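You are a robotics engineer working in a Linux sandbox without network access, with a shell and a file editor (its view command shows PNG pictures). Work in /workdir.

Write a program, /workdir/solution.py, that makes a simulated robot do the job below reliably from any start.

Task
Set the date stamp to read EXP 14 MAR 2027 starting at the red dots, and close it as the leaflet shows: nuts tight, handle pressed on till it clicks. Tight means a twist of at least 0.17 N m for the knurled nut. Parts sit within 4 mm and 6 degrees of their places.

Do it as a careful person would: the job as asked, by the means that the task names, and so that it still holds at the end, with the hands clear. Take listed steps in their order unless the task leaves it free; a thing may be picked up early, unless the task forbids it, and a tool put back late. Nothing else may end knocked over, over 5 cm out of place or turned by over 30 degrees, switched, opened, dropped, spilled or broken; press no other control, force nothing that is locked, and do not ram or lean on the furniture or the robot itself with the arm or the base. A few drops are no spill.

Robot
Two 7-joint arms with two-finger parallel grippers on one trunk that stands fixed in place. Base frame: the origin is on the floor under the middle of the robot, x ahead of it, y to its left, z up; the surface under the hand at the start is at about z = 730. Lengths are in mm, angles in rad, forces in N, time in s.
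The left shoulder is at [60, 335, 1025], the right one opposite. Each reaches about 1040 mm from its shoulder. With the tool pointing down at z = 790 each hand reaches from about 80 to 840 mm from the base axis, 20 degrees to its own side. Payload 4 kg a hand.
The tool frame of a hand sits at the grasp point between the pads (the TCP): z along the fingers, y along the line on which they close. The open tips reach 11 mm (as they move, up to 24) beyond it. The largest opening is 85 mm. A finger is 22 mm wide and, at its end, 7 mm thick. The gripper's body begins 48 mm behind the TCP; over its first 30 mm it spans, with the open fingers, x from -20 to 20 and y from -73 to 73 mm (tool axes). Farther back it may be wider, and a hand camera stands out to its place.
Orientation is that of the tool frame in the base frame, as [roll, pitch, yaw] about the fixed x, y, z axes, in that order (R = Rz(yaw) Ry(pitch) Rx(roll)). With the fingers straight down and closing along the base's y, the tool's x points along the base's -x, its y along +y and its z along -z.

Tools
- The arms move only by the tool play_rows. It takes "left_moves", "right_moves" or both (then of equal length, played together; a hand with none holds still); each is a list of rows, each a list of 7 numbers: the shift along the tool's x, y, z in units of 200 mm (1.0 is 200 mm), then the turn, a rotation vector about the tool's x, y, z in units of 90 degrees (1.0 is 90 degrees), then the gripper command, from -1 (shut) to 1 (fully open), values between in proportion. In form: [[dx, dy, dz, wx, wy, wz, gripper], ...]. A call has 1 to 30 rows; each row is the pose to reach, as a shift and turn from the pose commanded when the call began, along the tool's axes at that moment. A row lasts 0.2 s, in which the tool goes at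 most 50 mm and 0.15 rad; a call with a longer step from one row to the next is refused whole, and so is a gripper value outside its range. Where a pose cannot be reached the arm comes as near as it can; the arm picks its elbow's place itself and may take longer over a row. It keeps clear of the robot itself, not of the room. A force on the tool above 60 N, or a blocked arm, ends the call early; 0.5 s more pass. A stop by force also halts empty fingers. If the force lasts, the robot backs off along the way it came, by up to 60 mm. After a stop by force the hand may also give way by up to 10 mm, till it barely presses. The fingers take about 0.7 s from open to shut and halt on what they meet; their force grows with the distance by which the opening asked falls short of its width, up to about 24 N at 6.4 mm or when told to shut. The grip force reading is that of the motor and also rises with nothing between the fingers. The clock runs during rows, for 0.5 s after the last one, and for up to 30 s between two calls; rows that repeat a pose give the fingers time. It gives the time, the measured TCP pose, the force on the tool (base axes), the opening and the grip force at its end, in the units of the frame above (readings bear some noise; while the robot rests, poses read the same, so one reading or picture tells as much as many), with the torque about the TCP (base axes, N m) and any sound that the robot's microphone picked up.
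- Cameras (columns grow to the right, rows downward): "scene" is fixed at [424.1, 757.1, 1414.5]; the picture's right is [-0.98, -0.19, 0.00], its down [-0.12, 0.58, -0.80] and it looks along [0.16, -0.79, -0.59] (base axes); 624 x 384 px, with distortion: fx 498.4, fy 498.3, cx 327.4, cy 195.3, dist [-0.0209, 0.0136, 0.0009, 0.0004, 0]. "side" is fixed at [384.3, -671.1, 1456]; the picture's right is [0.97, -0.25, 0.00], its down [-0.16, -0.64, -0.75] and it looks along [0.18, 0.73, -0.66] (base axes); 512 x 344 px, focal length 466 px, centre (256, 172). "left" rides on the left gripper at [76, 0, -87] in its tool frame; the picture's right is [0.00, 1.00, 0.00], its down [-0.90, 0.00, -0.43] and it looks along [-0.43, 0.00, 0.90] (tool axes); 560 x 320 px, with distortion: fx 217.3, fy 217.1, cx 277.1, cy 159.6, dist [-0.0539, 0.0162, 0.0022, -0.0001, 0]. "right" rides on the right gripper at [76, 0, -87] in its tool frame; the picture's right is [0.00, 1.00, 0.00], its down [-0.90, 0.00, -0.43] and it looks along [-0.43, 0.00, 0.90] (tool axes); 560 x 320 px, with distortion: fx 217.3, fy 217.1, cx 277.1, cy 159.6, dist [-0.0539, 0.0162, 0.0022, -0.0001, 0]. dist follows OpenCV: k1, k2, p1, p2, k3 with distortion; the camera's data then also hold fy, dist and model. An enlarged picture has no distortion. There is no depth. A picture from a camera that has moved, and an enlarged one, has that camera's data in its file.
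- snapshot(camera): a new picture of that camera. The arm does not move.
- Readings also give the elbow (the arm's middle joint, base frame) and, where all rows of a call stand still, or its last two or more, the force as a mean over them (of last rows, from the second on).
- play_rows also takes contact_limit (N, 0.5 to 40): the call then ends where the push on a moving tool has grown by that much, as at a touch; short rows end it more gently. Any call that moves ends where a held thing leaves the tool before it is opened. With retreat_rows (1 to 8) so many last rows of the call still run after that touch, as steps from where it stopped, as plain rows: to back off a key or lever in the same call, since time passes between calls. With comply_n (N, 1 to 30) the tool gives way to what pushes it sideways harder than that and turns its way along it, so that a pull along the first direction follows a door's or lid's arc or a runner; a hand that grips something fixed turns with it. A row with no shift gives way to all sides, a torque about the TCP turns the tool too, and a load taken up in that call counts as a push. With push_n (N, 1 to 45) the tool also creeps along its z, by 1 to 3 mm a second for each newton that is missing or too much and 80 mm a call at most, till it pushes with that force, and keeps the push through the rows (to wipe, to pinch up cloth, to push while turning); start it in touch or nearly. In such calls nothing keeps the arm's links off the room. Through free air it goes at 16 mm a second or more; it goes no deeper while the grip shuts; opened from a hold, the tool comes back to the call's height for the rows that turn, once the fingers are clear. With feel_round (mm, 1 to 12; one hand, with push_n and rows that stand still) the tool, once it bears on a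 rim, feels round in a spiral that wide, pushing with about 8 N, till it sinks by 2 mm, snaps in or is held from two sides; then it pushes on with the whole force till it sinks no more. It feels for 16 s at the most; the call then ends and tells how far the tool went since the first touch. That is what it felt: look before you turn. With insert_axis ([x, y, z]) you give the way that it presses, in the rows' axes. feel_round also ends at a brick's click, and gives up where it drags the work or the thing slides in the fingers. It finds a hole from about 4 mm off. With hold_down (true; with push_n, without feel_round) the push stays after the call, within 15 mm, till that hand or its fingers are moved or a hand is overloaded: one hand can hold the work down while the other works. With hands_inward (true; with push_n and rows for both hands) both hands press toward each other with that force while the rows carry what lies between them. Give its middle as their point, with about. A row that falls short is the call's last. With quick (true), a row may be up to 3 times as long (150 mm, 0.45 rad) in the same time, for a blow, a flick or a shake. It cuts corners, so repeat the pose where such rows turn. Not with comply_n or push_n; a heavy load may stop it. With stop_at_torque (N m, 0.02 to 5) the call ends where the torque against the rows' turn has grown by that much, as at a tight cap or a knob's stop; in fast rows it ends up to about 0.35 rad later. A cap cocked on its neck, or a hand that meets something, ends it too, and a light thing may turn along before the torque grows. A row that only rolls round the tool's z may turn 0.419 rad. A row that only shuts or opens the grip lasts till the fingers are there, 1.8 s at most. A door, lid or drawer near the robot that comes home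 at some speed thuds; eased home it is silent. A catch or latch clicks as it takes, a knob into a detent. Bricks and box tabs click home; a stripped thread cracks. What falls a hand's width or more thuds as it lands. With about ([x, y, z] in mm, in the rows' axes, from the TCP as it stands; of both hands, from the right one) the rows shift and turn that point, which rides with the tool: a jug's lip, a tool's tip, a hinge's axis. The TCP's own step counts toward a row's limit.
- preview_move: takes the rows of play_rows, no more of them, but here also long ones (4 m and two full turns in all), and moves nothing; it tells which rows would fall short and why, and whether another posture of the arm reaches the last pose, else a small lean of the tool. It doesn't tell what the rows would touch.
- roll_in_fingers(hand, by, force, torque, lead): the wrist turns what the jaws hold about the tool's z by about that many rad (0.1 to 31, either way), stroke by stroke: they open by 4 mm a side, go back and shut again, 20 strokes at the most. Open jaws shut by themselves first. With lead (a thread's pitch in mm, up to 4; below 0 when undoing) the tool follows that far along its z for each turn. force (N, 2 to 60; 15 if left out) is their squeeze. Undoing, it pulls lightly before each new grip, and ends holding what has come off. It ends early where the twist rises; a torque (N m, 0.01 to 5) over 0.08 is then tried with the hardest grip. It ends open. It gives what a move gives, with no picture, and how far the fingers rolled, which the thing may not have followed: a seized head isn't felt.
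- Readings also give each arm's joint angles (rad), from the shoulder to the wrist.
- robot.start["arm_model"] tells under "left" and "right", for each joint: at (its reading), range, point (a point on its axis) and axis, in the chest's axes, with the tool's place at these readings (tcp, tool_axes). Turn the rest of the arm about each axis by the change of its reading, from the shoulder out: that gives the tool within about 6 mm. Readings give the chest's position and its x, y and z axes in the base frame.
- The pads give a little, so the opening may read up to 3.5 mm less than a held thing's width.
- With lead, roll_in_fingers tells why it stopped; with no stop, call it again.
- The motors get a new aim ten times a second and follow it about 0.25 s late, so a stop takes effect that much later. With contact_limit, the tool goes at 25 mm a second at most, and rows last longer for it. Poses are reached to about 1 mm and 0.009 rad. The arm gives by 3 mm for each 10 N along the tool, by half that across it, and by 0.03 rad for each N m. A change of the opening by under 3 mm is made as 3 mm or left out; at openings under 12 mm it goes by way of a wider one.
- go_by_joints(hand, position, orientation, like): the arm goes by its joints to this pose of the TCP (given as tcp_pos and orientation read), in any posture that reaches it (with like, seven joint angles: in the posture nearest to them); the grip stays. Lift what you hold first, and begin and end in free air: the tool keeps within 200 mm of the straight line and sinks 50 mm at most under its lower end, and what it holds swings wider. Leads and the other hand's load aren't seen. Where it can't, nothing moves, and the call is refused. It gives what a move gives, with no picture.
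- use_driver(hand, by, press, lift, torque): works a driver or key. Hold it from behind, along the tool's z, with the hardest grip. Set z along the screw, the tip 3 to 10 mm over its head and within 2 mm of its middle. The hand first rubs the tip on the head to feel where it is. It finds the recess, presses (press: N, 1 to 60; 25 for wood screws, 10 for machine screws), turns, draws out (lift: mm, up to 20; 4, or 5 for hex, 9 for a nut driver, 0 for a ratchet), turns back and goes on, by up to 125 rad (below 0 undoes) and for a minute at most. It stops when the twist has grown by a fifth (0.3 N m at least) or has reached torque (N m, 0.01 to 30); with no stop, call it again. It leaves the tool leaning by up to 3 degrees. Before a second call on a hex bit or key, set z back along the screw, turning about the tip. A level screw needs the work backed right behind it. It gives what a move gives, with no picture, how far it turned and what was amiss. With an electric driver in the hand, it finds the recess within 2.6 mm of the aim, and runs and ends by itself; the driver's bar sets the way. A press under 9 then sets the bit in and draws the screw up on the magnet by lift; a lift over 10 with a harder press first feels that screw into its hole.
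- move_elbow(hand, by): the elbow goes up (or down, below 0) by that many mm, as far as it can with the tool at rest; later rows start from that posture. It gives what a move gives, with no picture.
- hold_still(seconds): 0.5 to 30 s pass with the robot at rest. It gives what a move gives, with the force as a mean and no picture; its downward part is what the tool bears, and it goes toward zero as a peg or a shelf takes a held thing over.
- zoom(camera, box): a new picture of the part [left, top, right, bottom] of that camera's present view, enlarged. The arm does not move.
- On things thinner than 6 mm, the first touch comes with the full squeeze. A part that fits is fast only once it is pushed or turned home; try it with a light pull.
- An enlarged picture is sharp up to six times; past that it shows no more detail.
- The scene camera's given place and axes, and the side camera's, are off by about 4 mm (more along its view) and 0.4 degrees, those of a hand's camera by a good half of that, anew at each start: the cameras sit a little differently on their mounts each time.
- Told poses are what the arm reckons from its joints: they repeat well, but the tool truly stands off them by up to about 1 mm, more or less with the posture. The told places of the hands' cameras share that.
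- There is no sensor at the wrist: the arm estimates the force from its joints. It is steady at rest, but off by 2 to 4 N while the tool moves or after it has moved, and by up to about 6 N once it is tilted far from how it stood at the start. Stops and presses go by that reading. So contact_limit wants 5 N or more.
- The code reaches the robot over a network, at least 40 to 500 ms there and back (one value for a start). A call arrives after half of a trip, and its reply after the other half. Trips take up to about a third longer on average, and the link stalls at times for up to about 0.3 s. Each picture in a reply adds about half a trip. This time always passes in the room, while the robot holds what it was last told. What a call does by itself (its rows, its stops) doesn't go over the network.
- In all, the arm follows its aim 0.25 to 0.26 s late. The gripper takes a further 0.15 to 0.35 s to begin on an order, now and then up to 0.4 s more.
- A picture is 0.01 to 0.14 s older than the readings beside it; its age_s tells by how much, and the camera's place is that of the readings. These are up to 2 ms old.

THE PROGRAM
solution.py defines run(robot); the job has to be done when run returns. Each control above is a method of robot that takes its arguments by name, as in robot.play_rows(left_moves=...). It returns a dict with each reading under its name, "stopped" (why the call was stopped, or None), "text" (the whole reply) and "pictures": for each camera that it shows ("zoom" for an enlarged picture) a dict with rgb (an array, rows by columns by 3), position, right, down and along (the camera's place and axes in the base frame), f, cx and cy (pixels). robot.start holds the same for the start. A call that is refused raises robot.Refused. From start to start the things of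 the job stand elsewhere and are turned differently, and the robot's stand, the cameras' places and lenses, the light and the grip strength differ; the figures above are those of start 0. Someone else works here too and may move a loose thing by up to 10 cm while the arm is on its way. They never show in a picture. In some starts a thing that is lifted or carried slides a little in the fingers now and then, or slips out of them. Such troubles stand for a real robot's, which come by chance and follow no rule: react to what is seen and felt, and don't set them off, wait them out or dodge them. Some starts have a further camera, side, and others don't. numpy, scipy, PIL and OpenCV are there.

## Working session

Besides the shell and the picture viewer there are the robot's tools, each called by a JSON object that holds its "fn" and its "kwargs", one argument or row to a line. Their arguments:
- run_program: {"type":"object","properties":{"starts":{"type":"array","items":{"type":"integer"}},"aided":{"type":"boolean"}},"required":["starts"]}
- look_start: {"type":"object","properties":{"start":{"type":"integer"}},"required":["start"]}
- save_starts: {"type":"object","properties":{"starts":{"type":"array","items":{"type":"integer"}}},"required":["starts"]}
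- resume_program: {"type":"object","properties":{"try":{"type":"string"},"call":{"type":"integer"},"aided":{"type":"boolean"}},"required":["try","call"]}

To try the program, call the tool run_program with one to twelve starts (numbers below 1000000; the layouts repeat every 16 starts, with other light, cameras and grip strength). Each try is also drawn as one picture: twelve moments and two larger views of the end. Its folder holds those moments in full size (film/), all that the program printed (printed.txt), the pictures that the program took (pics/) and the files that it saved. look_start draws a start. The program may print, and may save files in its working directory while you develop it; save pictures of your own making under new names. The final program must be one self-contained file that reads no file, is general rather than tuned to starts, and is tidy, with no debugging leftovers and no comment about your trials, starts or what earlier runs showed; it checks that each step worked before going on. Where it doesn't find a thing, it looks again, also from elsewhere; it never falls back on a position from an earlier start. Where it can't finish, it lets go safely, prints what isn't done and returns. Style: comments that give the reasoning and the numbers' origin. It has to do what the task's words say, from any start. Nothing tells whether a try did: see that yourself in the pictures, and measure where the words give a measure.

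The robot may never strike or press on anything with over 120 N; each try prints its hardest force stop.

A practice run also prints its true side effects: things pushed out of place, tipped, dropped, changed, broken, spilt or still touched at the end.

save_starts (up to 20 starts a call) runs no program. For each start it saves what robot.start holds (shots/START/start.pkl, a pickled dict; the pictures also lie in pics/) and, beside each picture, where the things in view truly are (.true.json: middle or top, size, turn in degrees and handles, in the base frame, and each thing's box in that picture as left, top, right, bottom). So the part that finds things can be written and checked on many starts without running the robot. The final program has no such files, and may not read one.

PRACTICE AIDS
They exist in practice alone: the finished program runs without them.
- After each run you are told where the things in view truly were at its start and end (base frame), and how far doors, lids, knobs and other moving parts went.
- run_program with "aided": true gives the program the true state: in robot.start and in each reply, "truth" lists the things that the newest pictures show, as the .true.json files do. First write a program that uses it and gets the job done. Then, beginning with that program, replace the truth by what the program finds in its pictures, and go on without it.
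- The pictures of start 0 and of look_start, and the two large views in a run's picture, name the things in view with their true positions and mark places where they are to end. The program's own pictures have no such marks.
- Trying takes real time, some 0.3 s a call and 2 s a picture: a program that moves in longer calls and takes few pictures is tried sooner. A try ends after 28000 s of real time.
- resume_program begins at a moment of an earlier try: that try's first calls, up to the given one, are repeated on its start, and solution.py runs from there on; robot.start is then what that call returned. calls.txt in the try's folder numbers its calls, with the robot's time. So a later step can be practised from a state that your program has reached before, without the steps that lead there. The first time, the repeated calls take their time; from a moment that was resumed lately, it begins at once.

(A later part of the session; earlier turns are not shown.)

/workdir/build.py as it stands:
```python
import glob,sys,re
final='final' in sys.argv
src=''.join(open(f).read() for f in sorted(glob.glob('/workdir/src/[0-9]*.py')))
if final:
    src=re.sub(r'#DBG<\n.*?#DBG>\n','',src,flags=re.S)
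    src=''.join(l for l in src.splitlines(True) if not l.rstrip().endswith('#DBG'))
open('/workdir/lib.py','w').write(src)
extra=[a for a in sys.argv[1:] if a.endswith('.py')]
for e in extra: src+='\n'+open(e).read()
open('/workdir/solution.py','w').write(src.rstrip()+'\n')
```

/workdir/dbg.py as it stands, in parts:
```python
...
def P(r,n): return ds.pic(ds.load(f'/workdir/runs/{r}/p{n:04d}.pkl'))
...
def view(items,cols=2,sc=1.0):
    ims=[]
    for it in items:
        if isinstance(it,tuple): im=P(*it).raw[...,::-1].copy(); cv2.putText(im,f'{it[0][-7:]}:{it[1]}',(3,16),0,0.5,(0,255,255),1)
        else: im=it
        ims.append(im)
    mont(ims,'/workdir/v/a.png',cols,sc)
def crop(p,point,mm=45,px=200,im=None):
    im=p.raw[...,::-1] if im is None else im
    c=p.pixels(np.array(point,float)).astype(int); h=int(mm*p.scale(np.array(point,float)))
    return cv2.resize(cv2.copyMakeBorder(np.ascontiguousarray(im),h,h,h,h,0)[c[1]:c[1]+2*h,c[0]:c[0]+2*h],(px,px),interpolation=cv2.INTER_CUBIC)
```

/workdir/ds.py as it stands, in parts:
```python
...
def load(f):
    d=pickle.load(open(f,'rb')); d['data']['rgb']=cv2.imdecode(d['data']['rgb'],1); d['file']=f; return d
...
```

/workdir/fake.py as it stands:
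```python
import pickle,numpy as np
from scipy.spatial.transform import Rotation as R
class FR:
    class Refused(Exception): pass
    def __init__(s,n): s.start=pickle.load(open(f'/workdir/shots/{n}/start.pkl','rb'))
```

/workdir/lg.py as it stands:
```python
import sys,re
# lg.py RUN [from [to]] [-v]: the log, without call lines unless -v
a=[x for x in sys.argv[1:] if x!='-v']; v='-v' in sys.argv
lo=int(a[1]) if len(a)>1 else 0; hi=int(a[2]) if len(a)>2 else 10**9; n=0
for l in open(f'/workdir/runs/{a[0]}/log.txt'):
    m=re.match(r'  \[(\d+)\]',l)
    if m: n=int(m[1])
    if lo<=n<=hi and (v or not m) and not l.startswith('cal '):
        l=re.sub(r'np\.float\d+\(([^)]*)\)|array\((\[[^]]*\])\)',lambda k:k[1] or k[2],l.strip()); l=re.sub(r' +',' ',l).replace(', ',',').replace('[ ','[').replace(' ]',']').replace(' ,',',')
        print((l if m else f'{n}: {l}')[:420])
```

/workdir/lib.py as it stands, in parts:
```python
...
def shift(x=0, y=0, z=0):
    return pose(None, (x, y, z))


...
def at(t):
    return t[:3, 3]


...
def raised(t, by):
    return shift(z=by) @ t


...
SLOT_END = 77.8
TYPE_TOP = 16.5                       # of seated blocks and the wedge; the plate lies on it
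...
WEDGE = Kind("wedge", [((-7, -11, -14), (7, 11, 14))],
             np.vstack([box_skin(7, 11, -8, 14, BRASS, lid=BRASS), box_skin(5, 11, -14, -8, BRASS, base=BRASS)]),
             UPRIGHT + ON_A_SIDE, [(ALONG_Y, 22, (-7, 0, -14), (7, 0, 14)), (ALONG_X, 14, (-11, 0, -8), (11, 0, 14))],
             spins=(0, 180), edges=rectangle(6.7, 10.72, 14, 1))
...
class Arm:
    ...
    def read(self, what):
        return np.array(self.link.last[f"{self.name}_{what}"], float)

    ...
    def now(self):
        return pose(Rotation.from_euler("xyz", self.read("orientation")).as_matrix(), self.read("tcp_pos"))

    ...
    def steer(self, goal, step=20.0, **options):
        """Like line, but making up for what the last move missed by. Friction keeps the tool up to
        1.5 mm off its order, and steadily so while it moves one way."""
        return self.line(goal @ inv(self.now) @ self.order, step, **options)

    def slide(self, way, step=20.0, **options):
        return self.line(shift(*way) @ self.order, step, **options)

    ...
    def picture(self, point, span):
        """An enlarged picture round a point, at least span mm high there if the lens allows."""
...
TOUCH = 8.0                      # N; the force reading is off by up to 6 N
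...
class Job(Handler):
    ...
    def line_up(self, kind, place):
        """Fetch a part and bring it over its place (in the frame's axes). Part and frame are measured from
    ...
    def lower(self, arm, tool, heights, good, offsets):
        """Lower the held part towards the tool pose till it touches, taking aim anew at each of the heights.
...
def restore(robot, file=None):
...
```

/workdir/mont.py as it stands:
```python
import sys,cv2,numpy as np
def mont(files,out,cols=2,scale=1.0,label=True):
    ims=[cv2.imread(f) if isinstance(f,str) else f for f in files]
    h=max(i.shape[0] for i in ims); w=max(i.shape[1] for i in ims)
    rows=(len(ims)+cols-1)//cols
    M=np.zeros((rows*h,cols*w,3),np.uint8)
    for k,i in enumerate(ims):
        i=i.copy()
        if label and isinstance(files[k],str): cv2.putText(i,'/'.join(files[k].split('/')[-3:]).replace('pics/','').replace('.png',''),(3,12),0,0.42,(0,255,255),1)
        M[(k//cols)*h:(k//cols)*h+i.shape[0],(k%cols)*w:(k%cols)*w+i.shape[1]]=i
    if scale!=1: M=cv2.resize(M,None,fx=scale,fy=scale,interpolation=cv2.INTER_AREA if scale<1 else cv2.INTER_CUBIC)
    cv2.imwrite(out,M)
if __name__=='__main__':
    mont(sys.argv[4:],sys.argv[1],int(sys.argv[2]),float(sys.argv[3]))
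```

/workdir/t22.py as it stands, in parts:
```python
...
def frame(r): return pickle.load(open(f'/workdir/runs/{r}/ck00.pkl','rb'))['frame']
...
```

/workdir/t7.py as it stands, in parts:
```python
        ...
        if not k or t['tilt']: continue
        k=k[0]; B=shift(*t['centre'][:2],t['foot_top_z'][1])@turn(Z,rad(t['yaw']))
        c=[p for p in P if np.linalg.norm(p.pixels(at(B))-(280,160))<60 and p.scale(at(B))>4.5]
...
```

```bash
cd /workdir && for r in runs/019* runs/020*; do r=$(basename $r); python3 lg.py $r | awk '/== done 8 /{exit} 1' | grep "seat" | awk '{print $5}' | tr -d ']'; done | python3 -c "
import sys,numpy as np
v=np.array([float(x) for x in sys.stdin.read().split()]); print(len(v)); h,e=np.histogram(v,np.arange(-3,36,1)); print([(int(a),int(b)) for a,b in zip(e,h) if b])"
for r in runs/018* runs/019*; do r=$(basename $r); echo -n "$r: "; python3 lg.py $r | awk '/== done 8 /{f=1} /== done 9 /{f=0} f' | grep "seat\|check\|MISS" | sed 's/^[0-9]*: //; s/seat //' | tr '\n' '|' | cut -c1-420; echo; done | awk 'length>20'; grep -h "pick wedge" -A 14 runs/020_start4[0-5]/log.txt | grep -o "w2[0-9.]* g[0-9.]*" | sort | uniq -c | sort -rn | head -4;  grep -h "pick 7" -A 14 runs/020_start4[0-5]/log.txt | grep -o "w2[0-9.]* g[0-9.]*" | sort | uniq -c | sort -rn | head -4
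```

```text
178
[(-2, 10), (-1, 11), (0, 142), (1, 4), (2, 5), (3, 4), (4, 2)]
018_start3: MISSED the wedge has moved|[-0.26 0.83 0.9]|check ([-0.08,0.59,1.07],0.91)|
018_start4: [0.08 0.11 0.5]|check ([0.39,-0.38,0.6],0.99)|
019_start16: [-0.21 0.23 0.7] [0 0 0]|check ([0.19,0.23,0.41],1.0)|
019_start17: [-0.13 0.68 13.6] [0 0 0]|[0.77 0.78 13.8] [0. 0.5 0.]|[0.37 0.28 13.8] [0. -0.5 0.]|[0.07 0.38 13.6] [1.5 0. 0.]|[-0.33 0.28 0.7] [-1.5 0. 0.]|check ([-0.05,1.26,-1.74],0.56)|
019_start19: [0.81 0.47 12.6] [0 0 0]|[0.71 0.07 12.4] [0. 0.5 0.]|[0.7 0.37 12.3] [0. -0.5 0.]|[0.5 0.16 12.4] [1.5 0. 0.]|[0.51 0.67 8.7] [-1.5 0. 0.]|[1.21 0.47 12.3] [0. 1.2 0.]|[0. -0.13 12.3] [0. -1.2 0.]|MISSED the wedge does not go into its place|[-0.78 0.67 0.3] [0 0 0]|check ([1.02,0.04,-1.08],1.0)|
019_start22: [0.68 0.49 13.7] [0 0 0]|[-0.32 0.5 13.6] [0. 0.5 0.]|[0.38 0.09 12.4] [0. -0.5 0.]|[-0.42 0.09 13.5] [1.5 0. 0.]|[-0.32 0.61 0.5] [-1.5 0. 0.]|check ([-0.17,0.97,-2.01],0.87)|
019_start24: [-0.14 1.3 13.6] [0 0 0]|[-0.64 0.6 13.3] [0. 0.5 0.]|[-0.25 0.3 0.4] [0. -0.5 0.]|check ([1.03,0.26,0.34],0.93)|
      4 w29.9 g0.1
      4 w29.9 g0.0
      1 w22.1 g40.2
      1 w22.1 g40.1
      2 w22.1 g39.8
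      2 w22.1 g30.6
      2 w22.0 g30.7
      2 w22.0 g30.6Exception ignored on flushing sys.stdout:
BrokenPipeError: [Errno 32] Broken pipe
Exception ignored on flushing sys.stdout:
BrokenPipeError: [Errno 32] Broken pipe
Exception ignored on flushing sys.stdout:
BrokenPipeError: [Errno 32] Broken pipe
Exception ignored on flushing sys.stdout:
BrokenPipeError: [Errno 32] Broken pipe
Exception ignored on flushing sys.stdout:
BrokenPipeError: [Errno 32] Broken pipe
Exception ignored on flushing sys.stdout:
BrokenPipeError: [Errno 32] Broken pipe
Exception ignored on flushing sys.stdout:
BrokenPipeError: [Errno 32] Broken pipe
Exception ignored on flushing sys.stdout:
BrokenPipeError: [Errno 32] Broken pipe
Exception ignored on flushing sys.stdout:
BrokenPipeError: [Errno 32] Broken pipe
```

```bash
cd /workdir && python3 lg.py 020_start20 -v | awk '/== done 8 /{f=1} /== done 9 /{f=0} f' | grep "picture\|pick\|put" | cut -c1-80 | tr '\n' '|'; echo; python3 lg.py 020_start34 | grep -n "views" | head -3; python3 - <<'E'
from dbg import *
ims=[]
for n in (347,350):
    p=P('020_start34',n); ims.append(crop(p,(495.8,-219.3,756),24,330))
for n in (393,396):
    try:
        p=P('020_start34',n); ims.append(crop(p,(694.2,-43.5,765),30,330))
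    except Exception as e: print(e)
view(ims,4)
E
```

```text
[300] picture left f456.2|[302] picture left f706.6|[306] picture left f706.6|306: pick wedge right [739.2 -136.8 753.9] [739.2 -136.8 780.4] [100. 0.] 30.0 [|[309] picture right f786.9|[312] picture right f580.6|[314] picture right f585.6|315: put [455.4 -114.8 757.8] [90. 0.]|[317] picture right f586.0|[322] picture right f455.3|322: pick wedge left [456.1 -114.4 757.8] [450.6 -114.3 784.3] [-1. 0.] 38.0 [5.|[326] picture left f786.9|[329] picture left f586.9|[332] picture left f586.9|[335] picture left f581.9|[336] picture left f417.5|[392] picture left f786.9|
6:79: views ([513.1,-263.6,758.2],0,0.98) ([513.1,-263.6,758.2],0,0.98) ([513.2,-263.6,758.2],0,0.98)
42:166: views ([507.1,65.5,757.7],0,0.98) ([507.1,65.5,757.7],0,0.98) ([507.1,65.5,757.7],0,0.98)
63:219: views ([508.1,-100.6,758.2],0,0.99) ([508.1,-100.6,758.2],0,0.99) ([508.1,-100.6,758.2],0,0.99)Traceback (most recent call last):
  File "<stdin>", line 4, in <module>
  File "/workdir/dbg.py", line 5, in P
    def P(r,n): return ds.pic(ds.load(f'/workdir/runs/{r}/p{n:04d}.pkl'))
                              ~~~~~~~^^^^^^^^^^^^^^^^^^^^^^^^^^^^^^^^^^^
  File "/workdir/ds.py", line 3, in load
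    d=pickle.load(open(f,'rb')); d['data']['rgb']=cv2.imdecode(d['data']['rgb'],1); d['file']=f; return d
                  ~~~~^^^^^^^^
FileNotFoundError: [Errno 2] No such file or directory: '/workdir/runs/020_start34/p0347.pkl'
```

```bash
cd /workdir && python3 - <<'E'
from dbg import *
import os
ims=[]
for r,ns,pt,mm in (('020_start34',range(344,351),(495.8,-219.3,756),24),('020_start34',range(389,397),(694.2,-43.5,768),28),('020_start20',range(302,307),(739.2,-136.8,756),24),('020_start20',[392],(647,44,770),28)):
    for n in ns:
        if os.path.exists(f'runs/{r}/p{n:04d}.pkl'): ims.append(crop(P(r,n),pt,mm,320))
view(ims,4)
E
```

```text
(no output)
```

View /workdir/v/a.png

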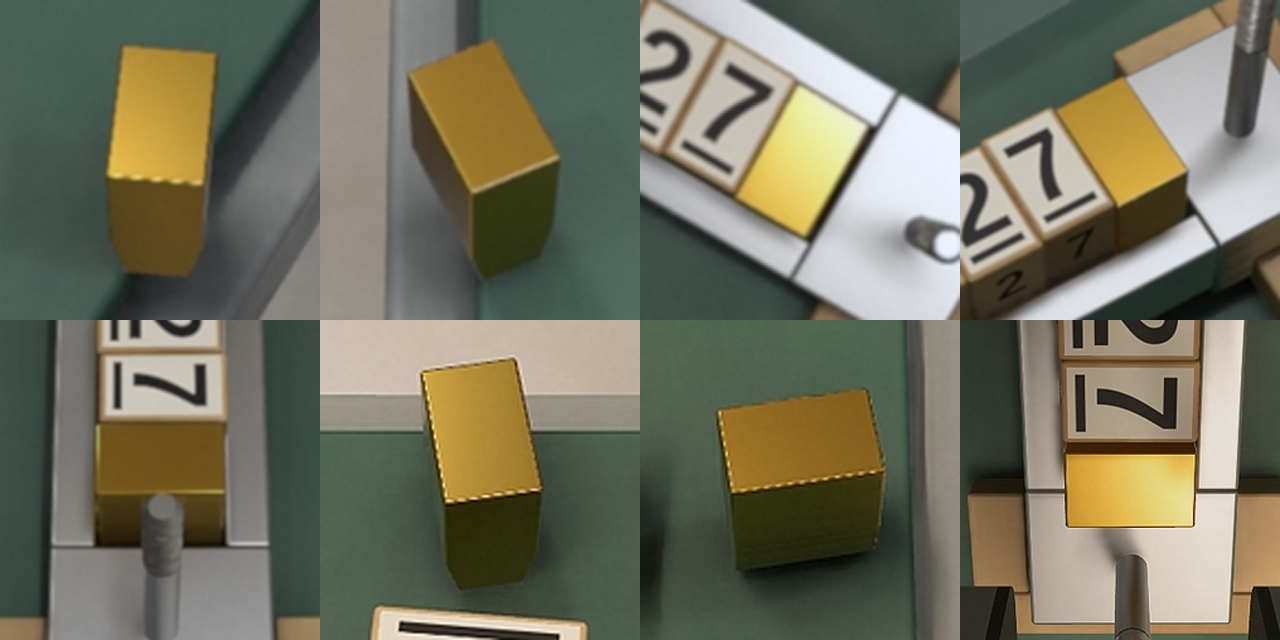

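```bash
cd /workdir && python3 lg.py 020_start41 | awk '/== done 7 /{f=1} f' | sed 's/MAY[^ ]* //; s/handle[^ ]* //; s/plate[^ ]* *//; s/wedge[^ ]* //; s/ [35]\[[^ ]*//g' | cut -c1-210 | head -40; sed -n '/def choose/,/def miss/p' src/80_handling.py
```

```text
274: == done 7 at call 274
276: stock 7[585,342,759]/0:0.99
276: pick 7 left [585.3 342.5 759.3] [586.3 347.9 788.3] [-101. 0.] 38.0 [5.5 0. 29.] 0.58
279: seen ([-0.66,-0.78,0.],0.1,0.99)
282: seen ([-0.42,-0.65,0.],-0.19,0.99)
288: MISSED the 7 left the fingers
296: stock nut[727,362,749]/0:0.74 nut[718,300,749]/0:0.79 tipped block[706,222,750]/90:0.52 
298: stock nut[718,300,749]/0:0.77 tipped block[706,223,750]/90:0.68
304: views ([706.4,222.1,748.5],91,0.7) ([706.2,222.2,748.1],87,0.71) ([706.2,222.4,748.7],89,0.7)
304: pick tipped block left [706.2 222.2 748.1] [712.7 224. 771.9] [-178. 5.] 33.0 [-23.5 0. 8.] 0.56
308: seen ([-0.04,-0.08,0.],0.12,0.93)
311: seen ([-0.33,-0.23,0.],-0.65,0.91)
314: put [554.8 -4.9 749.8] [90. 0.]
315: MISSED the tipped block left the fingers
325: stock nut[727,362,749]/0:0.72 nut[718,300,749]/0:0.76 tipped block[704,211,750]/90:0.76 
327: stock nut[718,300,749]/0:0.72 tipped block[705,211,750]/90:0.91
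333: views ([704.8,210.2,752.3],84,0.82) ([704.8,210.1,752.3],84,0.82) ([704.9,210.5,752.3],83,0.82)
333: MISSED the tipped block cannot be taken where it is
341: stock nut[726,361,749]/0:0.72 nut[718,300,749]/0:0.84 tipped block[704,211,750]/90:0.73 
343: stock tipped block[704,211,750]/90:0.92
350: views ([704.7,210.3,751.9],84,0.83) ([704.4,210.5,751.8],83,0.82) ([704.6,210.3,751.9],84,0.83)
350: MISSED the tipped block cannot be taken where it is
358: stock nut[727,361,749]/0:0.72 nut[718,300,749]/0:0.84 tipped block[704,211,750]/90:0.74 
388: stock nut[718,300,749]/0:0.73 nut[727,362,749]/0:0.76 nut[457,29,737]/0:0.68 tipped block[709,208,750]/90:0.50 
390: stock tipped block[705,211,750]/90:0.89
396: views ([704.7,210.2,752.2],83,0.84) ([704.7,210.2,752.3],83,0.84) ([704.5,210.5,752.5],83,0.83)
396: MISSED the tipped block cannot be taken where it is
406: stock nut[726,362,749]/0:0.72 nut[718,300,749]/0:0.77 tipped block[704,211,750]/90:0.76 
436: stock nut[718,301,749]/0:0.73 nut[727,362,749]/0:0.76 nut[457,29,737]/0:0.69 tipped block[709,208,750]/90:0.50 
468: stock nut[449,16,737]/0:0.44 nut[718,301,749]/0:0.74 nut[727,362,749]/0:0.73 tipped block[704,211,750]/90:0.67 
470: stock nut[717,300,749]/0:0.67 tipped block[709,208,750]/90:0.66
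477: views ([709.1,208.,752.],100,0.59) ([709.5,208.,752.2],103,0.59) ([709.9,208.1,751.9],105,0.6)
477: MISSED the tipped block cannot be taken where it is
487: stock nut[726,361,749]/0:0.72 nut[718,300,749]/0:0.76 tipped block[704,211,750]/90:0.76 
517: stock nut[718,301,749]/0:0.74 nut[727,362,749]/0:0.76 nut[457,28,737]/0:0.67 nut[446,-124,737]/0:0.88 tipped block[709,208,750]/90:0.50 
549: stock nut[449,17,737]/0:0.43 nut[718,300,749]/0:0.74 nut[727,361,749]/0:0.72 tipped block[704,211,750]/90:0.66 
580: stock nut[718,301,749]/0:0.67 nut[727,362,749]/0:0.74 nut[469,-75,737]/0:0.95 tipped block[709,208,750]/90:0.57 
582: stock tipped block[704,211,750]/90:0.91
588: views ([704.7,210.1,751.1],86,0.87) ([704.3,209.6,750.9],85,0.83) ([704.8,210.7,750.7],87,0.86)
588: MISSED the tipped block cannot be taken where it is
    def choose(self, kind):
        """The handiest loose part of a kind, searched for ever more widely if none is known.
        Each miss at a place costs one more search before that place is believed again."""
        first = 0 if self.lost_at is None else 1
        if first:
            self.look_again(kind)
        for search in range(first, 6):
            trusted = [thing for thing in self.things if self.doubt(thing) <= search]
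            # a label that is nowhere to be seen must be on a block that has tipped over
            tipped = [thing for thing in trusted if kind.label is not None and thing.kind in TIPPED
                      and thing.kind.half[0] == kind.half[0]]
            known = [thing for thing in trusted if thing.kind is kind
                     or thing in tipped and on_frame(self.frame, at(thing.pose))] or tipped
            if known:
                return min(known, key=lambda thing: (self.doubt(thing), not on_board(self.frame, at(thing.pose), -5),
                                                     thing.match < 0.4, gap(thing.pose, self.frame)))
            self.survey_board(15 * search - 35)
        raise Trouble(f"no {kind.name} was found")

    def look_again(self, kind):
        """Search round the place where a part went missing and, if it is not on the board there, on the stamp."""
        point, self.lost_at, before = self.lost_at, None, self.things
        place = carry(inv(self.frame), point)[:2]
        self.survey(np.clip(place + [(0, 0), (-70, 60), (-70, -60), (70, -60), (70, 60)], (-330, -200), (330, 110)))
        turned_up = [thing for thing in self.things if (thing.kind is kind or thing.kind in TIPPED) and thing.match > 0.4
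                     and all(gap(thing.pose, old.pose) > 8 for old in before)]
        if not turned_up and kind is not PLATE and on_frame(self.frame, point, 40):
            point = carry(self.frame, (np.clip(place[0], -70, 70), 0, 10))
            pictures = [self.go_look(point, 260, yaw=yaw, tilt=tilt).picture(point, 200)
                        for yaw, tilt in ((0, 15), (-60, 40), (60, 40))]
            stray = find_on_stamp(pictures, self.frame, self.fitted, kind)
            self.link.log("stray", stray and (stray.kind.name, carry(inv(self.frame), at(stray.pose)).round(1), round(np.degrees(lean(stray.pose))), round(stray.match, 2)))  #DBG
            if stray:
                self.things = [thing for thing in self.things if gap(thing.pose, stray.pose) > 20] + [stray]

    def miss(self, thing, why):
```

```bash
cd /workdir && python3 lg.py 020_start30 | awk '/MISSED the 2 left/{f=1} f' | grep "pick\|put\|MISS\|stock\|==" | sed 's/MAY[^ ]* //; s/handle[^ ]* //; s/plate[^ ]* *//; s/wedge[^ ]* //; s/nut[^ ]* *//g; s/ [35]\[[^ ]*//g' | cut -c1-150 | head -52
```

```text
209: MISSED the 2 left the fingers
217: stock 2[563,77,760]/0:0.97 tipped block[591,-8,750]/90:0.60
219: stock 2[563,77,760]/0:0.99
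219: pick 2 left [562.8 77. 759.6] [562.8 77. 788.6] [-111. 0.] 30.0 [-0. -0. 29.] 1.0
228: put [575.3 195.2 759.6] [-180. 0.]
236: stock 2[577,196,760]/0:0.99
236: pick 2 left [576.8 196.3 759.6] [576.8 190.8 788.6] [90. 0.] 38.0 [5.5 0. 29.] 0.58
257: == done 5 at call 257
259: stock 0[505,223,760]/0:0.99
265: pick 0 left [504.6 223.3 757.9] [509.6 221.2 786.9] [158. 0.] 38.0 [5.5 0. 29.] 0.58
287: == done 6 at call 287
289: stock tipped block[591,-8,750]/90:0.72
295: pick tipped block left [590.6 -7.8 748.9] [594.1 -8.6 772.3] [-59. 6.] 38.0 [-23.5 0. 2.5] 0.8
302: MISSED the tipped block has moved
311: stock tipped block[591,-8,750]/90:0.59 
313: stock tipped block[591,-7,750]/90:0.72
320: pick tipped block right [590.6 -8.1 748.3] [589.9 -12. 774.6] [-58. 6.] 38.0 [-26.5 0. 2.5] 0.46
326: MISSED the tipped block has moved
335: stock tipped block[590,-8,750]/90:0.63
366: stock 7[711,355,760]/0:0.98 tipped block[591,-8,750]/90:0.56 
368: stock tipped block[594,-11,750]/90:0.50
374: pick tipped block left [593.6 -12.5 748.2] [596.4 -11.8 774.2] [119. 9.] 38.0 [-25.9 0. -3.] 0.51
382: put [535.6 35.1 750.1] [-90. 12.]
389: stock tipped block[536,30,757]/90:0.71
395: MISSED the tipped block cannot be taken where it is
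403: stock tipped block[536,30,750]/90:0.64
405: stock tipped block[536,29,750]/90:0.79
412: pick tipped block left [536. 29.9 747.8] [536.2 33.5 771.2] [88. 3.] 38.0 [-23.5 0. 2.5] 0.8
421: put [615.6 35.3 750.1] [-90. 0.]
428: stock tipped block[617,35,757]/90:0.64
434: MISSED the tipped block cannot be taken where it is
442: stock tipped block[618,35,750]/90:0.60 
444: stock tipped block[618,35,750]/90:0.75
451: pick tipped block left [617.6 35.1 748.] [615.6 31.9 774.4] [-88. 5.] 38.0 [-26.5 0. 2.5] 0.46
460: put [535.6 35.1 750.1] [-90. 0.]
495: stock 7[711,354,760]/0:0.97 tipped block[537,36,750]/90:0.68 
497: stock tipped block[536,36,750]/90:0.80
504: pick tipped block left [535.9 35.3 748.2] [536.3 32.1 771.6] [-89. 2.] 38.0 [-23.5 0. 2.5] 0.8
513: put [615.6 35.3 750.1] [-90. 0.]
548: stock 7[711,354,760]/0:0.97 tipped block[617,31,750]/90:0.32 
550: stock tipped block[615,34,750]/90:0.76
557: pick tipped block left [614.9 34.8 748.1] [615.3 31.4 771.5] [-90. 2.] 38.0 [-23.5 0. 2.5] 0.8
566: put [535.6 35.1 750.1] [-90. 0.]
601: stock 7[711,354,760]/0:0.97 tipped block[536,37,750]/90:0.68 
603: stock tipped block[535,36,750]/90:0.80
610: pick tipped block left [534.9 36.2 748.] [535.3 32.8 771.3] [-89. 2.] 38.0 [-23.5 0. 2.5] 0.8
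619: put [615.6 35.3 750.1] [-90. 0.]
654: stock 7[711,354,760]/0:0.97 tipped block[618,30,750]/90:0.33 
656: stock tipped block[616,35,750]/90:0.75
663: pick tipped block left [616. 34.7 748.3] [616.1 31.2 771.7] [-89. 2.] 38.0 [-23.5 0. 2.5] 0.8
672: put [535.6 35.1 750.1] [-90. 0.]
707: stock 7[711,354,760]/0:0.97 tipped block[536,36,750]/90:0.69 
```

```bash
cd /workdir && python3 lg.py 020_start41 283 289 -v | cut -c1-170; python3 lg.py 020_start41 311 316 -v | cut -c1-170;  python3 - <<'E'
from dbg import *
import os
ims=[]
for r,ns,pt,mm in (('020_start41',[298,302,304,311,313],(706,222,750),40),('020_start41',range(327,334),(705,210,752),40),('020_start30',range(289,296),(591,-8,750),40),('020_start30',range(405,419),(536,30,750),40)):
    for n in ns:
        if os.path.exists(f'runs/{r}/p{n:04d}.pkl'): 
            im=crop(P(r,n),pt,mm,220); cv2.putText(im,f'{r[-2:]}:{n}',(3,16),0,0.5,(0,255,255),1); ims.append(im)
view(ims,6)
for r,n in (('020_start41',311),('020_start41',333),('020_start30',295),('020_start30',412)):
    d=ds.load(f'runs/{r}/p{n:04d}.pkl'); print([(t['name'],t['centre'],t['size'],t['yaw'],t['tilt'],t['foot_top_z']) for t in d['truth'] if t['tilt']>20 and 'block' in t['name']])
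E
```

```text
[283] 477.4 play_rows left p[584.8,347.2,788.6] F[-0.4,1.2,1.8] T[-0.12,-0.03,0.19] w38.0 g0.0
[284] 479.2 play_rows left p[584.6,346.6,788.6] F[-0.1,0.9,1.9] T[-0.23,0.04,0.15] w22.0 g30.6
[285] picture left f618.1
[286] 480.9 play_rows left p[584.7,346.3,838.6] F[-0.4,-0.3,-0.1] T[-0.01,-0.01,0.04] w22.0 g30.7
[287] 482.2 go_by_joints left p[585.0,346.1,889.0] F[0.5,0.6,0.3] T[-0.02,0.15,0.25] w22.0 g30.7
[288] 487.7 go_by_joints left p[670.8,225.5,878.2] F[-1.0,-0.6,1.3] T[0.21,-0.04,0.24] w0.0 g25.1 stopped (left hand): the held thing left the tool; the commanded pose is
288: MISSED the 7 left the fingers
[289] 490.5 go_by_joints left p[625.2,222.3,997.9] F[0.8,2.1,0.4] T[-0.18,0.02,-0.07] w0.0 g25.2
[311] picture left f586.9
311: seen ([-0.33,-0.23,0.],-0.65,0.91)
[312] 550.7 play_rows left p[712.4,224.5,772.1] F[-1.0,1.2,2.1] T[-0.02,-0.09,0.25] w22.4 g30.6
[313] picture left f586.9
[314] 552.4 play_rows left p[712.4,224.4,822.0] F[1.9,0.7,1.5] T[0.01,0.27,0.19] w22.4 g30.9
314: put [554.8 -4.9 749.8] [90. 0.]
[315] 554.3 go_by_joints left p[704.6,216.5,845.3] F[-0.4,0.6,1.1] T[-0.05,0.02,0.06] w0.0 g25.0 stopped (left hand): the held thing left the tool; the commanded pose is 
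315: MISSED the tipped block left the fingers
[316] 564.5 go_by_joints left p[647.2,214.2,997.9] F[0.1,0.3,2.2] T[0.17,0.09,0.26] w0.0 g25.3
[('figure seven type block', [707.0, 222.0, 749.0], [14.0, 22.0, 33.0], -171.0, 90, [742.0, 756.0])]
[('figure seven type block', [705.0, 210.0, 753.0], [14.0, 22.0, 33.0], 92.0, 83, [741.0, 764.0])]
[('figure two type block', [590.0, -8.0, 749.0], [14.0, 22.0, 33.0], -58.0, 90, [742.0, 756.0])]
[('figure two type block', [535.0, 30.0, 749.0], [14.0, 22.0, 33.0], 89.0, 90, [742.0, 756.0])]
```

View /workdir/v/a.png

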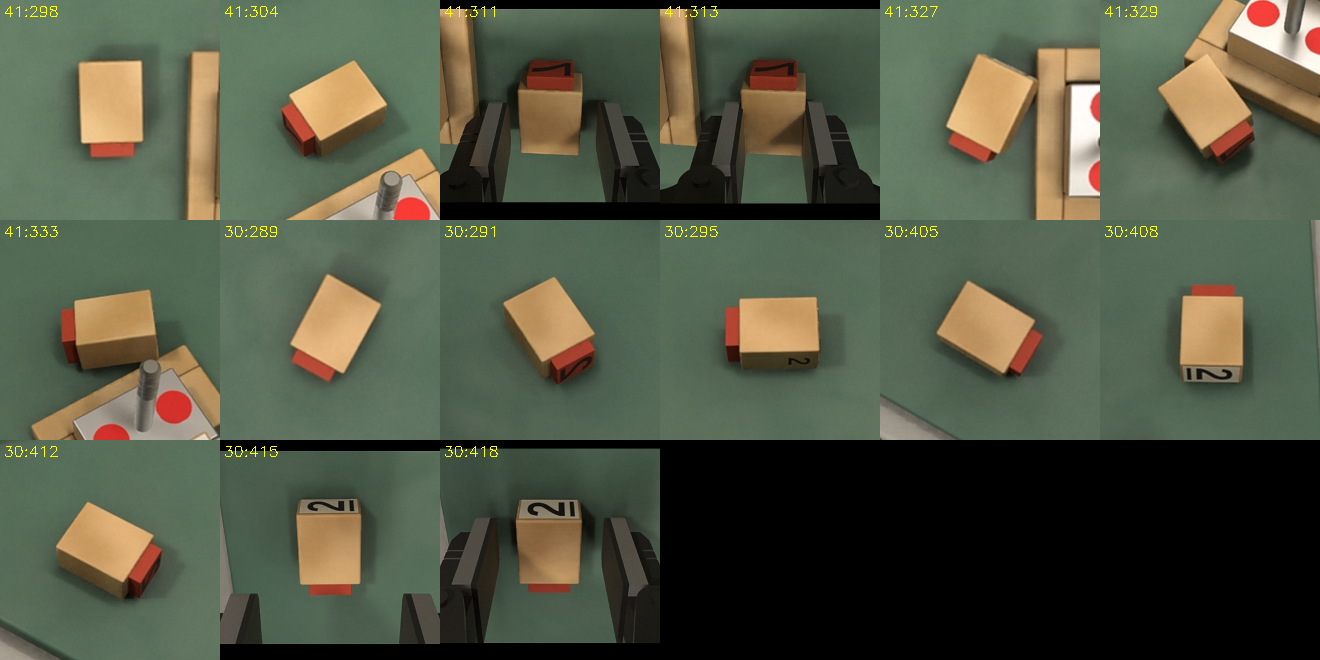

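```bash
cd /workdir && grep "== done 8" runs/020_start20/log.txt runs/020_start42/log.txt; cat > expw.py <<'E'

def run(robot):
    job, done = restore(robot, "/workdir/runs/020_start42/ck08.pkl")
    L = job.link.log
    def truth(arm):
        r = robot.snapshot(camera=arm.name)
        return [(t["name"][:9], t["centre"], t["tilt"]) for t in r["truth"] if "wedge" in t["name"] or "seven" in t["name"]]
    x = (-SLOT_END + 0.3 + 140 + SLOT_END) / 2
    arm, tool, opening = job.line_up(WEDGE, (x, 0, TYPE_TOP - 14))
    R = job.frame[:3, :3]
    arm.steer(raised(tool, 36), 6)
    for offset in [(dx, 0, 0) for dx in (0, 1, 2, 3, 4, 5, 6)] + [(0, dy, 0) for dy in (0.7, -0.7, 1.2, -1.2, 1.7, -1.7, 2.5, -2.5)] + [(-1, 0, 0), (-2, 0, 0), (-3, 0, 0), (-4, 0, 0)]:
        aim = shift(*R @ offset) @ tool
        before = None
        for height in (31, 24, 17, 14.5):
            if arm.steer(raised(aim, height), 6, contact_limit=TOUCH)["stopped"]:
                break
            before = ((at(arm.now) - at(tool)) @ R).round(1)
        else:
            arm.steer(raised(aim, 4), 3, contact_limit=TOUCH)
        L("seat", offset[:2], before, ((at(arm.now) - at(tool)) @ R).round(1), bool(job.link.last["stopped"]), (arm.read("contact_force") @ R).round(0), truth(arm))
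        arm.slide((35 - (arm.now[2, 3] - tool[2, 3])) * Z, 8)
    for k in range(2):
        job.lower(arm, raised(tool, 18), (16,), 3, [(3.5, 0, 0), (6, 0, 0)])
        for dx in (0, -1, -2, -3, -4):
            arm.steer(shift(*R @ (dx, 0, 16)) @ tool, 2)
            L("side", dx, ((at(arm.now) - at(tool)) @ R).round(1), (arm.read("contact_force") @ R).round(0), truth(arm))
            arm.picture(at(tool) - 20 * Z, 70)
        arm.steer(shift(*R @ (2, 0, 16)) @ tool, 2)
        L("back", truth(arm))
        arm.slide(20 * Z)
E
python3 build.py expw.py
```

```text
runs/020_start20/log.txt:== done 8 at call 298
runs/020_start42/log.txt:== done 8 at call 334
```

{"fn": "resume_program", "kwargs": {
  "try": "020_start42",
  "call": 334,
  "aided": true
}}

```text
start 42: the program ran to its end; ended at 765 s after 188 calls; force stops 0; side effects: stamp wedge is still touched; picture: runs/023_start42/film.png
truly, at the start (base frame, mm): expiry type block middle [607.0, -300.0, 746.0], turned 66.0 degrees; figure one type block middle [635.0, 311.0, 758.0], turned 81.0 degrees; figure four type block middle [605.0, -164.0, 758.0], turned -162.0 degrees; march type block middle [597.0, 178.0, 758.0], turned 130.0 degrees; figure two type block middle [632.0, 37.0, 758.0], turned 111.0 degrees; figure zero type block middle [503.0, -111.0, 758.0], turned -144.0 degrees; figure two type block middle [634.0, 107.0, 758.0], turned 123.0 degrees; figure seven type block middle [752.0, 147.0, 758.0], turned 104.0 degrees; brass wedge middle [565.0, -87.0, 756.0], turned -82.0 degrees; clear back plate middle [799.0, 80.0, 755.0], turned 89.0 degrees; knurled nut middle [817.0, 270.0, 748.0], turned 147.0 degrees; knurled nut middle [713.0, 219.0, 748.0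], turned -17.0 degrees; stamp handle middle [739.0, -137.0, 757.0], turned -156.0 degrees; figure five type block middle [565.0, 60.0, 758.0], turned -87.0 degrees; may type block middle [555.0, -140.0, 758.0], turned -95.0 degrees; figure three type block middle [645.0, -215.0, 758.0], turned -90.0 degrees
truly, at the end (base frame, mm): expiry type block middle [695.0, 90.0, 760.0], turned -90.0 degrees; figure one type block middle [695.0, 69.0, 760.0], turned -90.0 degrees; figure four type block middle [695.0, 55.0, 760.0], turned -90.0 degrees; march type block middle [695.0, 34.0, 760.0], turned -90.0 degrees; figure two type block middle [695.0, 13.0, 760.0], turned -90.0 degrees; figure zero type block middle [694.0, -1.0, 760.0], turned -90.0 degrees; figure two type block middle [694.0, -15.0, 760.0], turned -90.0 degrees; figure seven type block middle [695.0, -29.0, 760.0], turned -90.0 degrees; brass wedge middle [695.0, -49.0, 798.0], turned -90.0 degrees; clear back plate middle [799.0, 80.0, 755.0], turned 89.0 degrees; knurled nut middle [817.0, 270.0, 748.0], turned 147.0 degrees; knurled nut middle [713.0, 219.0, 748.0], turned -17.0 degrees; stamp handle middle [739.0, -137.0, 757.0], turned -156.0 degrees; stamp frame middle [695.0, 26.0, 772.0], turned -90.0 degrees; green work board middle [770.0, 25.0, 740.0], turned -90.0 degrees; may type block middle [555.0, -140.0, 758.0], turned -95.0 degrees
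```

```bash
cd /workdir; python3 lg.py 023_start42 | tail -42 | sed "s/'figure se'/7/; s/'brass wed'/W/; s/\.0,/,/g; s/\.0\]/]/g" | cut -c1-150
```

```text
0: restored /workdir/runs/020_start42/ck08.pkl
336: stock wedge[565,-85,757]/0:0.97
336: pick wedge right [564.5 -85.2 756.7] [565.5 -90.6 783.2] [100. 0.] 38.0 [5.5 0. 26.5] 0.57
339: seen ([-0.16,0.27,0.],-2.97,0.85)
342: seen ([-0.31,0.89,0.],0.64,0.99)
347: held ([1.02,0.,-0.],[0.,0.,0.],1.0)
348: local [0.06 -0.13 0.] 0.88
354: seat (0,0) [0.2 0.5 15.7] [-0.2 -0.5 3.3] False [-2. -4. -0.] [(7,[696,-31,760],0),(W,[695,-46,766],0)]
360: seat (1,0) [1.6 -0.1 14.1] [0.7 1.3 13.1] True [-1. -2. 2.] [(7,[696,-31,760],0),(W,[697,-48,776],0)]
366: seat (2,0) [1.5 -0.6 14.4] [0.2 0. 5.6] False [-3. -3. 2.] [(7,[696,-31,760],0),(W,[696,-47,768],0)]
372: seat (3,0) [3.8 0.2 14.] [2.7 0. 13.2] True [-0. -3. 2.] [(7,[696,-31,760],0),(W,[696,-50,776],0)]
378: seat (4,0) [4.2 -0.5 13.8] [3.9 0.3 13.3] True [0. -1. 1.] [(7,[696,-31,760],0),(W,[696,-51,776],0)]
384: seat (5,0) [5.4 -0.6 14.9] [5. 0.4 13.1] True [-0. -3. 0.] [(7,[696,-31,760],0),(W,[696,-52,776],0)]
390: seat (6,0) [5.9 0.4 14.1] [6.2 0.4 13.3] True [0. -2. 2.] [(7,[696,-31,760],0),(W,[696,-53,776],0)]
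396: seat (0,0.7) [-0.3 1.3 14.6] [-0. 1.6 13.1] True [-1. -3. 2.] [(7,[696,-31,760],0),(W,[697,-47,776],0)]
402: seat (0,-0.7) [0.3 -0.2 15.] [-0.2 -1.1 3.8] False [-0. -3. 0.] [(7,[696,-31,760],0),(W,[695,-47,766],0)]
408: seat (0,1.2) [-0.5 1.1 14.9] [-0.2 1.3 13.1] True [1. -4. 1.] [(7,[695,-31,760],0),(W,[697,-47,776],0)]
414: seat (0,-1.2) [0.3 -1. 13.9] [-0.2 -1.2 4.8] False [-1. -2. -1.] [(7,[695,-31,760],0),(W,[694,-47,767],0)]
420: seat (0,1.7) [-0.2 1.4 14.8] [0.1 0.9 12.8] True [-1. -3. -0.] [(7,[695,-31,760],0),(W,[697,-47,776],0)]
426: seat (0,-1.7) [0.9 -1.1 15.3] [-0.3 -1.6 3.4] False [0. -4. 1.] [(7,[695,-31,760],0),(W,[694,-47,766],0)]
432: seat (0,2.5) [-0.5 2.1 15.1] [-0.8 3.6 12.9] True [-2. -2. 1.] [(7,[695,-31,760],0),(W,[699,-46,776],0)]
438: seat (0,-2.5) [0.3 -2.8 15.3] [0.1 -2.3 12.9] True [-1. -2. 1.] [(7,[695,-31,760],0),(W,[693,-47,776],0)]
444: seat (-1,0) [-1.6 -0.2 14.4] [-1.4 -0.2 12.7] True [-1. -3. 1.] [(7,[695,-31,760],0),(W,[696,-46,776],1)]
450: seat (-2,0) [-1.7 -0.4 14.5] [-2.1 1. 12.6] True [1. -2. 2.] [(7,[695,-31,760],0),(W,[697,-45,776],1)]
456: seat (-3,0) [-2.6 -0.2 14.6] [-2.9 0.7 12.7] True [-0. -4. 1.] [(7,[695,-30,760],0),(W,[696,-44,776],0)]
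462: seat (-4,0) [-4.3 0.5 15.6] [-4.3 0.6 12.8] True [1. -3. 1.] [(7,[695,-29,761],1),(W,[696,-43,776],0)]
465: seat [0.07 0.1 -1.5] [3.5 0. 0.]
466: side 0 [-0.3 -0.6 15.3] [0. -2. -1.] [(7,[695,-34,761],5),(W,[695,-47,778],1)]
468: side -1 [-0.6 0.2 16.9] [-0. -2. -2.] [(7,[695,-33,761],7),(W,[696,-46,780],0)]
470: side -2 [-2.5 -0.1 16.] [0. -2. -1.] [(7,[695,-33,761],10),(W,[696,-44,779],1)]
472: side -3 [-2.5 0. 16.] [-0. -2. -1.] [(7,[695,-32,761],10),(W,[696,-44,779],0)]
474: side -4 [-3.8 0.2 15.6] [-0. -2. -0.] [(7,[695,-29,761],0),(W,[696,-43,779],1)]
476: back [(7,[695,-29,760],0),(W,[696,-48,779],0)]
479: seat [-0.83 0. -2.3] [3.5 0. 0.]
480: side 0 [0.3 -0.1 15.7] [-0. -3. 0.] [(7,[695,-29,760],0),(W,[695,-47,779],0)]
482: side -1 [-1. 0.2 16.8] [0. -2. -0.] [(7,[695,-29,760],0),(W,[696,-46,780],0)]
484: side -2 [-1.5 0.3 15.5] [-1. -3. -1.] [(7,[695,-29,760],0),(W,[696,-45,779],0)]
486: side -3 [-3.5 0.1 16.5] [-0. -4. -2.] [(7,[695,-29,760],0),(W,[696,-43,779],0)]
488: side -4 [-3.5 0.2 16.4] [0. -4. -1.] [(7,[695,-29,760],0),(W,[696,-43,779],0)]
490: back [(7,[695,-29,760],0),(W,[696,-48,779],1)]
```

```bash
cd /workdir && cat src/45_fitting.py; sed -n '/^def refit/,/^def showing/p' src/50_finding.py | head -70;  python3 lg.py 020_start42 | awk '/== done 9 /{exit} 1' | grep "pick\|held\|seat\|local" | sed 's/^[0-9]*: //' | awk '$1=="pick"{printf "\n%s %s ",$2,$3; next}{printf "%s|",$0}' | grep local | cut -c1-170
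```

```text
# ---------------------------------------------------------------- fitting models to pictures
# Each fit starts from a guess and varies it by a shift and a rotation vector about the guess's origin.
# spread gives the six likely sizes of that change (0 holds one fixed), along the given axes.

def varied(guess, axes, changes):
    """The guess under one change of six numbers, or under each of many."""
    changes = np.asarray(changes, float)
    result = np.broadcast_to(guess, changes.shape[:-1] + (4, 4)).copy()
    result[..., :3, :3] = Rotation.from_rotvec(changes[..., 3:] @ axes.T).as_matrix() @ guess[:3, :3]
    result[..., :3, 3] += changes[..., :3] @ axes.T
    return result


def fit_edges(pictures, edges, guess, spread, reaches, axes=np.eye(3), hiders=(), calibrate=None):
    """Lay a model's edges on the pictures' colour edges, looking ever less far (reaches, mm) for them.
    If calibrate is an arm, the mount of its camera is fitted too.
    Returns the pose and the share of the edges in view that fit; chance alone gives a quarter."""
    spread = np.r_[spread, MOUNT_ERROR if calibrate else []]
    mount = six(calibrate.mount) / MOUNT_ERROR if calibrate else []
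    x = np.r_[np.zeros(6), mount]

    def misses(x):
        if calibrate:
            calibrate.mount = nudge((x * spread)[6:])
        t = varied(guess, axes, (x * spread)[:6])
        return np.concatenate([((picture.pixels(carry(t, points)) - found) * across).sum(1)
                               for picture, points, found, across in matches])

    for reach in reaches:
        now = varied(guess, axes, (x * spread)[:6])
        matches = [(picture, *picture.match(edges, now, reach, hiders)) for picture in pictures]
        if sum(len(match[1]) for match in matches) < 12:
            return guess, 0.0
        # Stray matches are levelled off. Neighbouring points share their error, so each counts as
        # 0.6 mm off, and as 2 mm among the many of a calibration.
        soft, error = max(0.16, reach / 4), 2 if calibrate else 0.6
        x = least_squares(lambda x: np.r_[np.arctan(misses(x) / soft) * soft / error, x], x, max_nfev=15).x
    fitted = varied(guess, axes, (x * spread)[:6])
    matches = [(picture, *picture.match(edges, fitted, 1.5, hiders)) for picture in pictures]
    return fitted, np.mean(np.abs(misses(x)) < 0.45)


def standard(values):
    values = values - values.mean(-1, keepdims=True)
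    return values / np.maximum(np.linalg.norm(values, axis=-1, keepdims=True), 1e-3)


def evened(sheet):
    """A label's cells against the paper round them, which takes out the fingers' shadows.
    The rim is left out, as it blends with whatever is next to the block."""
    paper = cv2.morphologyEx(sheet, cv2.MORPH_CLOSE, np.ones((5, 5)))
    return standard((sheet / (paper + 1e-3))[2:-2, 1:-1].ravel())


def fit_label(pictures, kind, guess, spread, axes=np.eye(3)):
    """Lay a block's label on the pictures. Returns the block's pose and the mean correlation."""
    spread, label = np.array(spread, float), evened(kind.label)
    images = [picture.brightness(at(guess)) for picture in pictures]

    def misses(x):
        points = carry(varied(guess, axes, x * spread), kind.label_points).reshape(*kind.label.shape, 3)
        return np.concatenate([evened(picture.sample(image, picture.pixels(points))) - label
                               for picture, image in zip(pictures, images)])

    x = np.zeros(6)
    for step in (0.25, 0.15, 0.1, 0.05, 0.05, 0.03, 0.03, 0.02):     # Gauss-Newton with ever finer differences
        slope = np.array([misses(x + step * e) - misses(x - step * e) for e in np.eye(6)[spread > 0]]) / (2 * step)
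        free = x[spread > 0]
        x[spread > 0] -= np.linalg.solve(slope @ slope.T + 1e-3 * np.eye(len(free)), slope @ misses(x) + 1e-3 * free)
    return varied(guess, axes, x * spread), 1 - (misses(x) ** 2).sum() / (2 * len(pictures))


def climb(score, guess, spread, axes, rounds, count=96):
    """The pose that scores most. Each round tries many poses and narrows down on the best twelve."""
    random = np.random.default_rng(0)
    middle, scatter = np.zeros(6), np.diag(spread)
    for _ in range(rounds):
        tries = middle + random.standard_normal((count, len(scatter))) @ scatter
        best = tries[np.argsort(score(varied(guess, axes, tries)))[-12:]]
        middle, scatter = best.mean(0), np.vstack([(best - middle) / np.sqrt(12) * 0.85, 0.3 * scatter])
    return varied(guess, axes, middle)


def fit_skin(views, skin, guess, spread, axes=np.eye(3), rounds=10):
    """Move a skin to where it gathers the most votes; views are pairs of a picture and its votes.
    Returns the pose, its votes and their mean."""
    t = climb(lambda poses: sum(picture.overlap(skin, poses, votes)[0] for picture, votes in views),
              guess, spread, axes, rounds)
    total, area = sum(np.ravel(picture.overlap(skin, t[None], votes)) for picture, votes in views)
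    return t, total, total / max(area, 1)


def likeness(picture, kind, poses):
    """For each pose of a block, the correlation of the picture with its whole label, rim and all."""
    points = kind.label_points @ poses[:, :3, :3].transpose(0, 2, 1) + poses[:, None, :3, 3]
    return standard(picture.sample(picture.brightness(at(poses[0])), picture.pixels(points))) @ standard(kind.label.ravel())


def refit(pictures, kind, guess, spread, axes=np.eye(3)):
    """A part's exact pose near a guess, as a Thing, or None if the pictures do not show it there."""
    spread = np.array(spread, float)
    if kind.label is not None:
        t, match = fit_label(pictures, kind, guess, spread / 2, axes)
        if match < 0.9:       # too far off for that: search more widely first
            guess = climb(partial(likeness, pictures[0], kind), guess, 1.5 * spread, axes, 6, 800)
            t, match = max((t, match), fit_label(pictures, kind, guess, spread / 2, axes), key=lambda fit: fit[1])
        return Thing(kind, t, match) if match > 0.83 else None
    views = [(picture, picture.votes) for picture in pictures]
    t, _, match = fit_skin(views, kind.matt(guess), guess, spread, axes, 14)
    if kind.edges is None or lean(guess) > 0.6:
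        return Thing(kind, t, match) if match > 0.25 else None
    # mirror-like brass, the dark nut and the clear plate show their edges better than their colours
    t, share = max((fit_edges(pictures, kind.edges, start, spread, reaches, axes)
                    for start, reaches in product((guess, t), ((3.5, 2, 1, 0.7), (1.5, 1, 0.7)))), key=lambda fit: fit[1])
    return Thing(kind, t, share) if share > 0.42 else None
EXP right held ([0.15,0.35,0.],[0.,0.,0.],0.97)|local [0.13 0.58 0.] 0.76|seat [-0.49 0.64 -0.27] [3.5 0. 0.]|
1 left held ([-1.04,0.57,-0.],[0.,0.,0.],0.98)|local [0.86 -0.05 0.] 0.86|seat [0.3 0.27 0.2] [3.5 0. 0.]|
4 left held ([0.46,0.78,-0.],[0.,0.,0.],0.98)|local [1. 0.02 0.] 0.74|seat [0.23 0.69 0.5] [3.5 0. 0.]|
MAR left held ([-0.53,0.43,-0.],[0.,0.,0.],0.97)|local [0.81 0. 0.] 0.69|seat [0.35 -0.43 0.71] [3.5 0. 0.]|
2 left held ([-0.06,0.52,0.],[0.,0.,0.],0.97)|local [0.53 1.02 0.] 0.72|seat [0.14 0.04 0.3] [3.5 0. 0.]|
0 right held ([0.21,0.29,-0.],[0.,0.,0.],0.97)|local [-0.24 1.27 0.] 0.71|seat [-0.72 0.15 -1.86] [3.5 0. 0.]|
2 right held ([-0.15,0.2,-0.],[0.,0.,0.],0.94)|local [-0.31 -0.28 0.] 0.79|seat [0.11 -0.43 0.3] [3.5 0. 0.]|
7 right held ([0.82,0.15,0.],[0.,0.,0.],0.92)|local [-0.24 1.09 0.] 0.89|seat [-0.52 0.4 0.4] [3.5 0. 0.]|
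wedge right held ([1.12,-0.,-0.],[0.,0.,0.],1.0)|local [0.05 -0.48 0.] 0.88|seat [-0.36 -0.69 -1.4] [3.5 0. 0.]|seat [-0.19 1.23 13.3] [0.2 0. 0.]|seat [-0.39 0.53 13.3] Exception ignored on flushing sys.stdout:
BrokenPipeError: [Errno 32] Broken pipe
```

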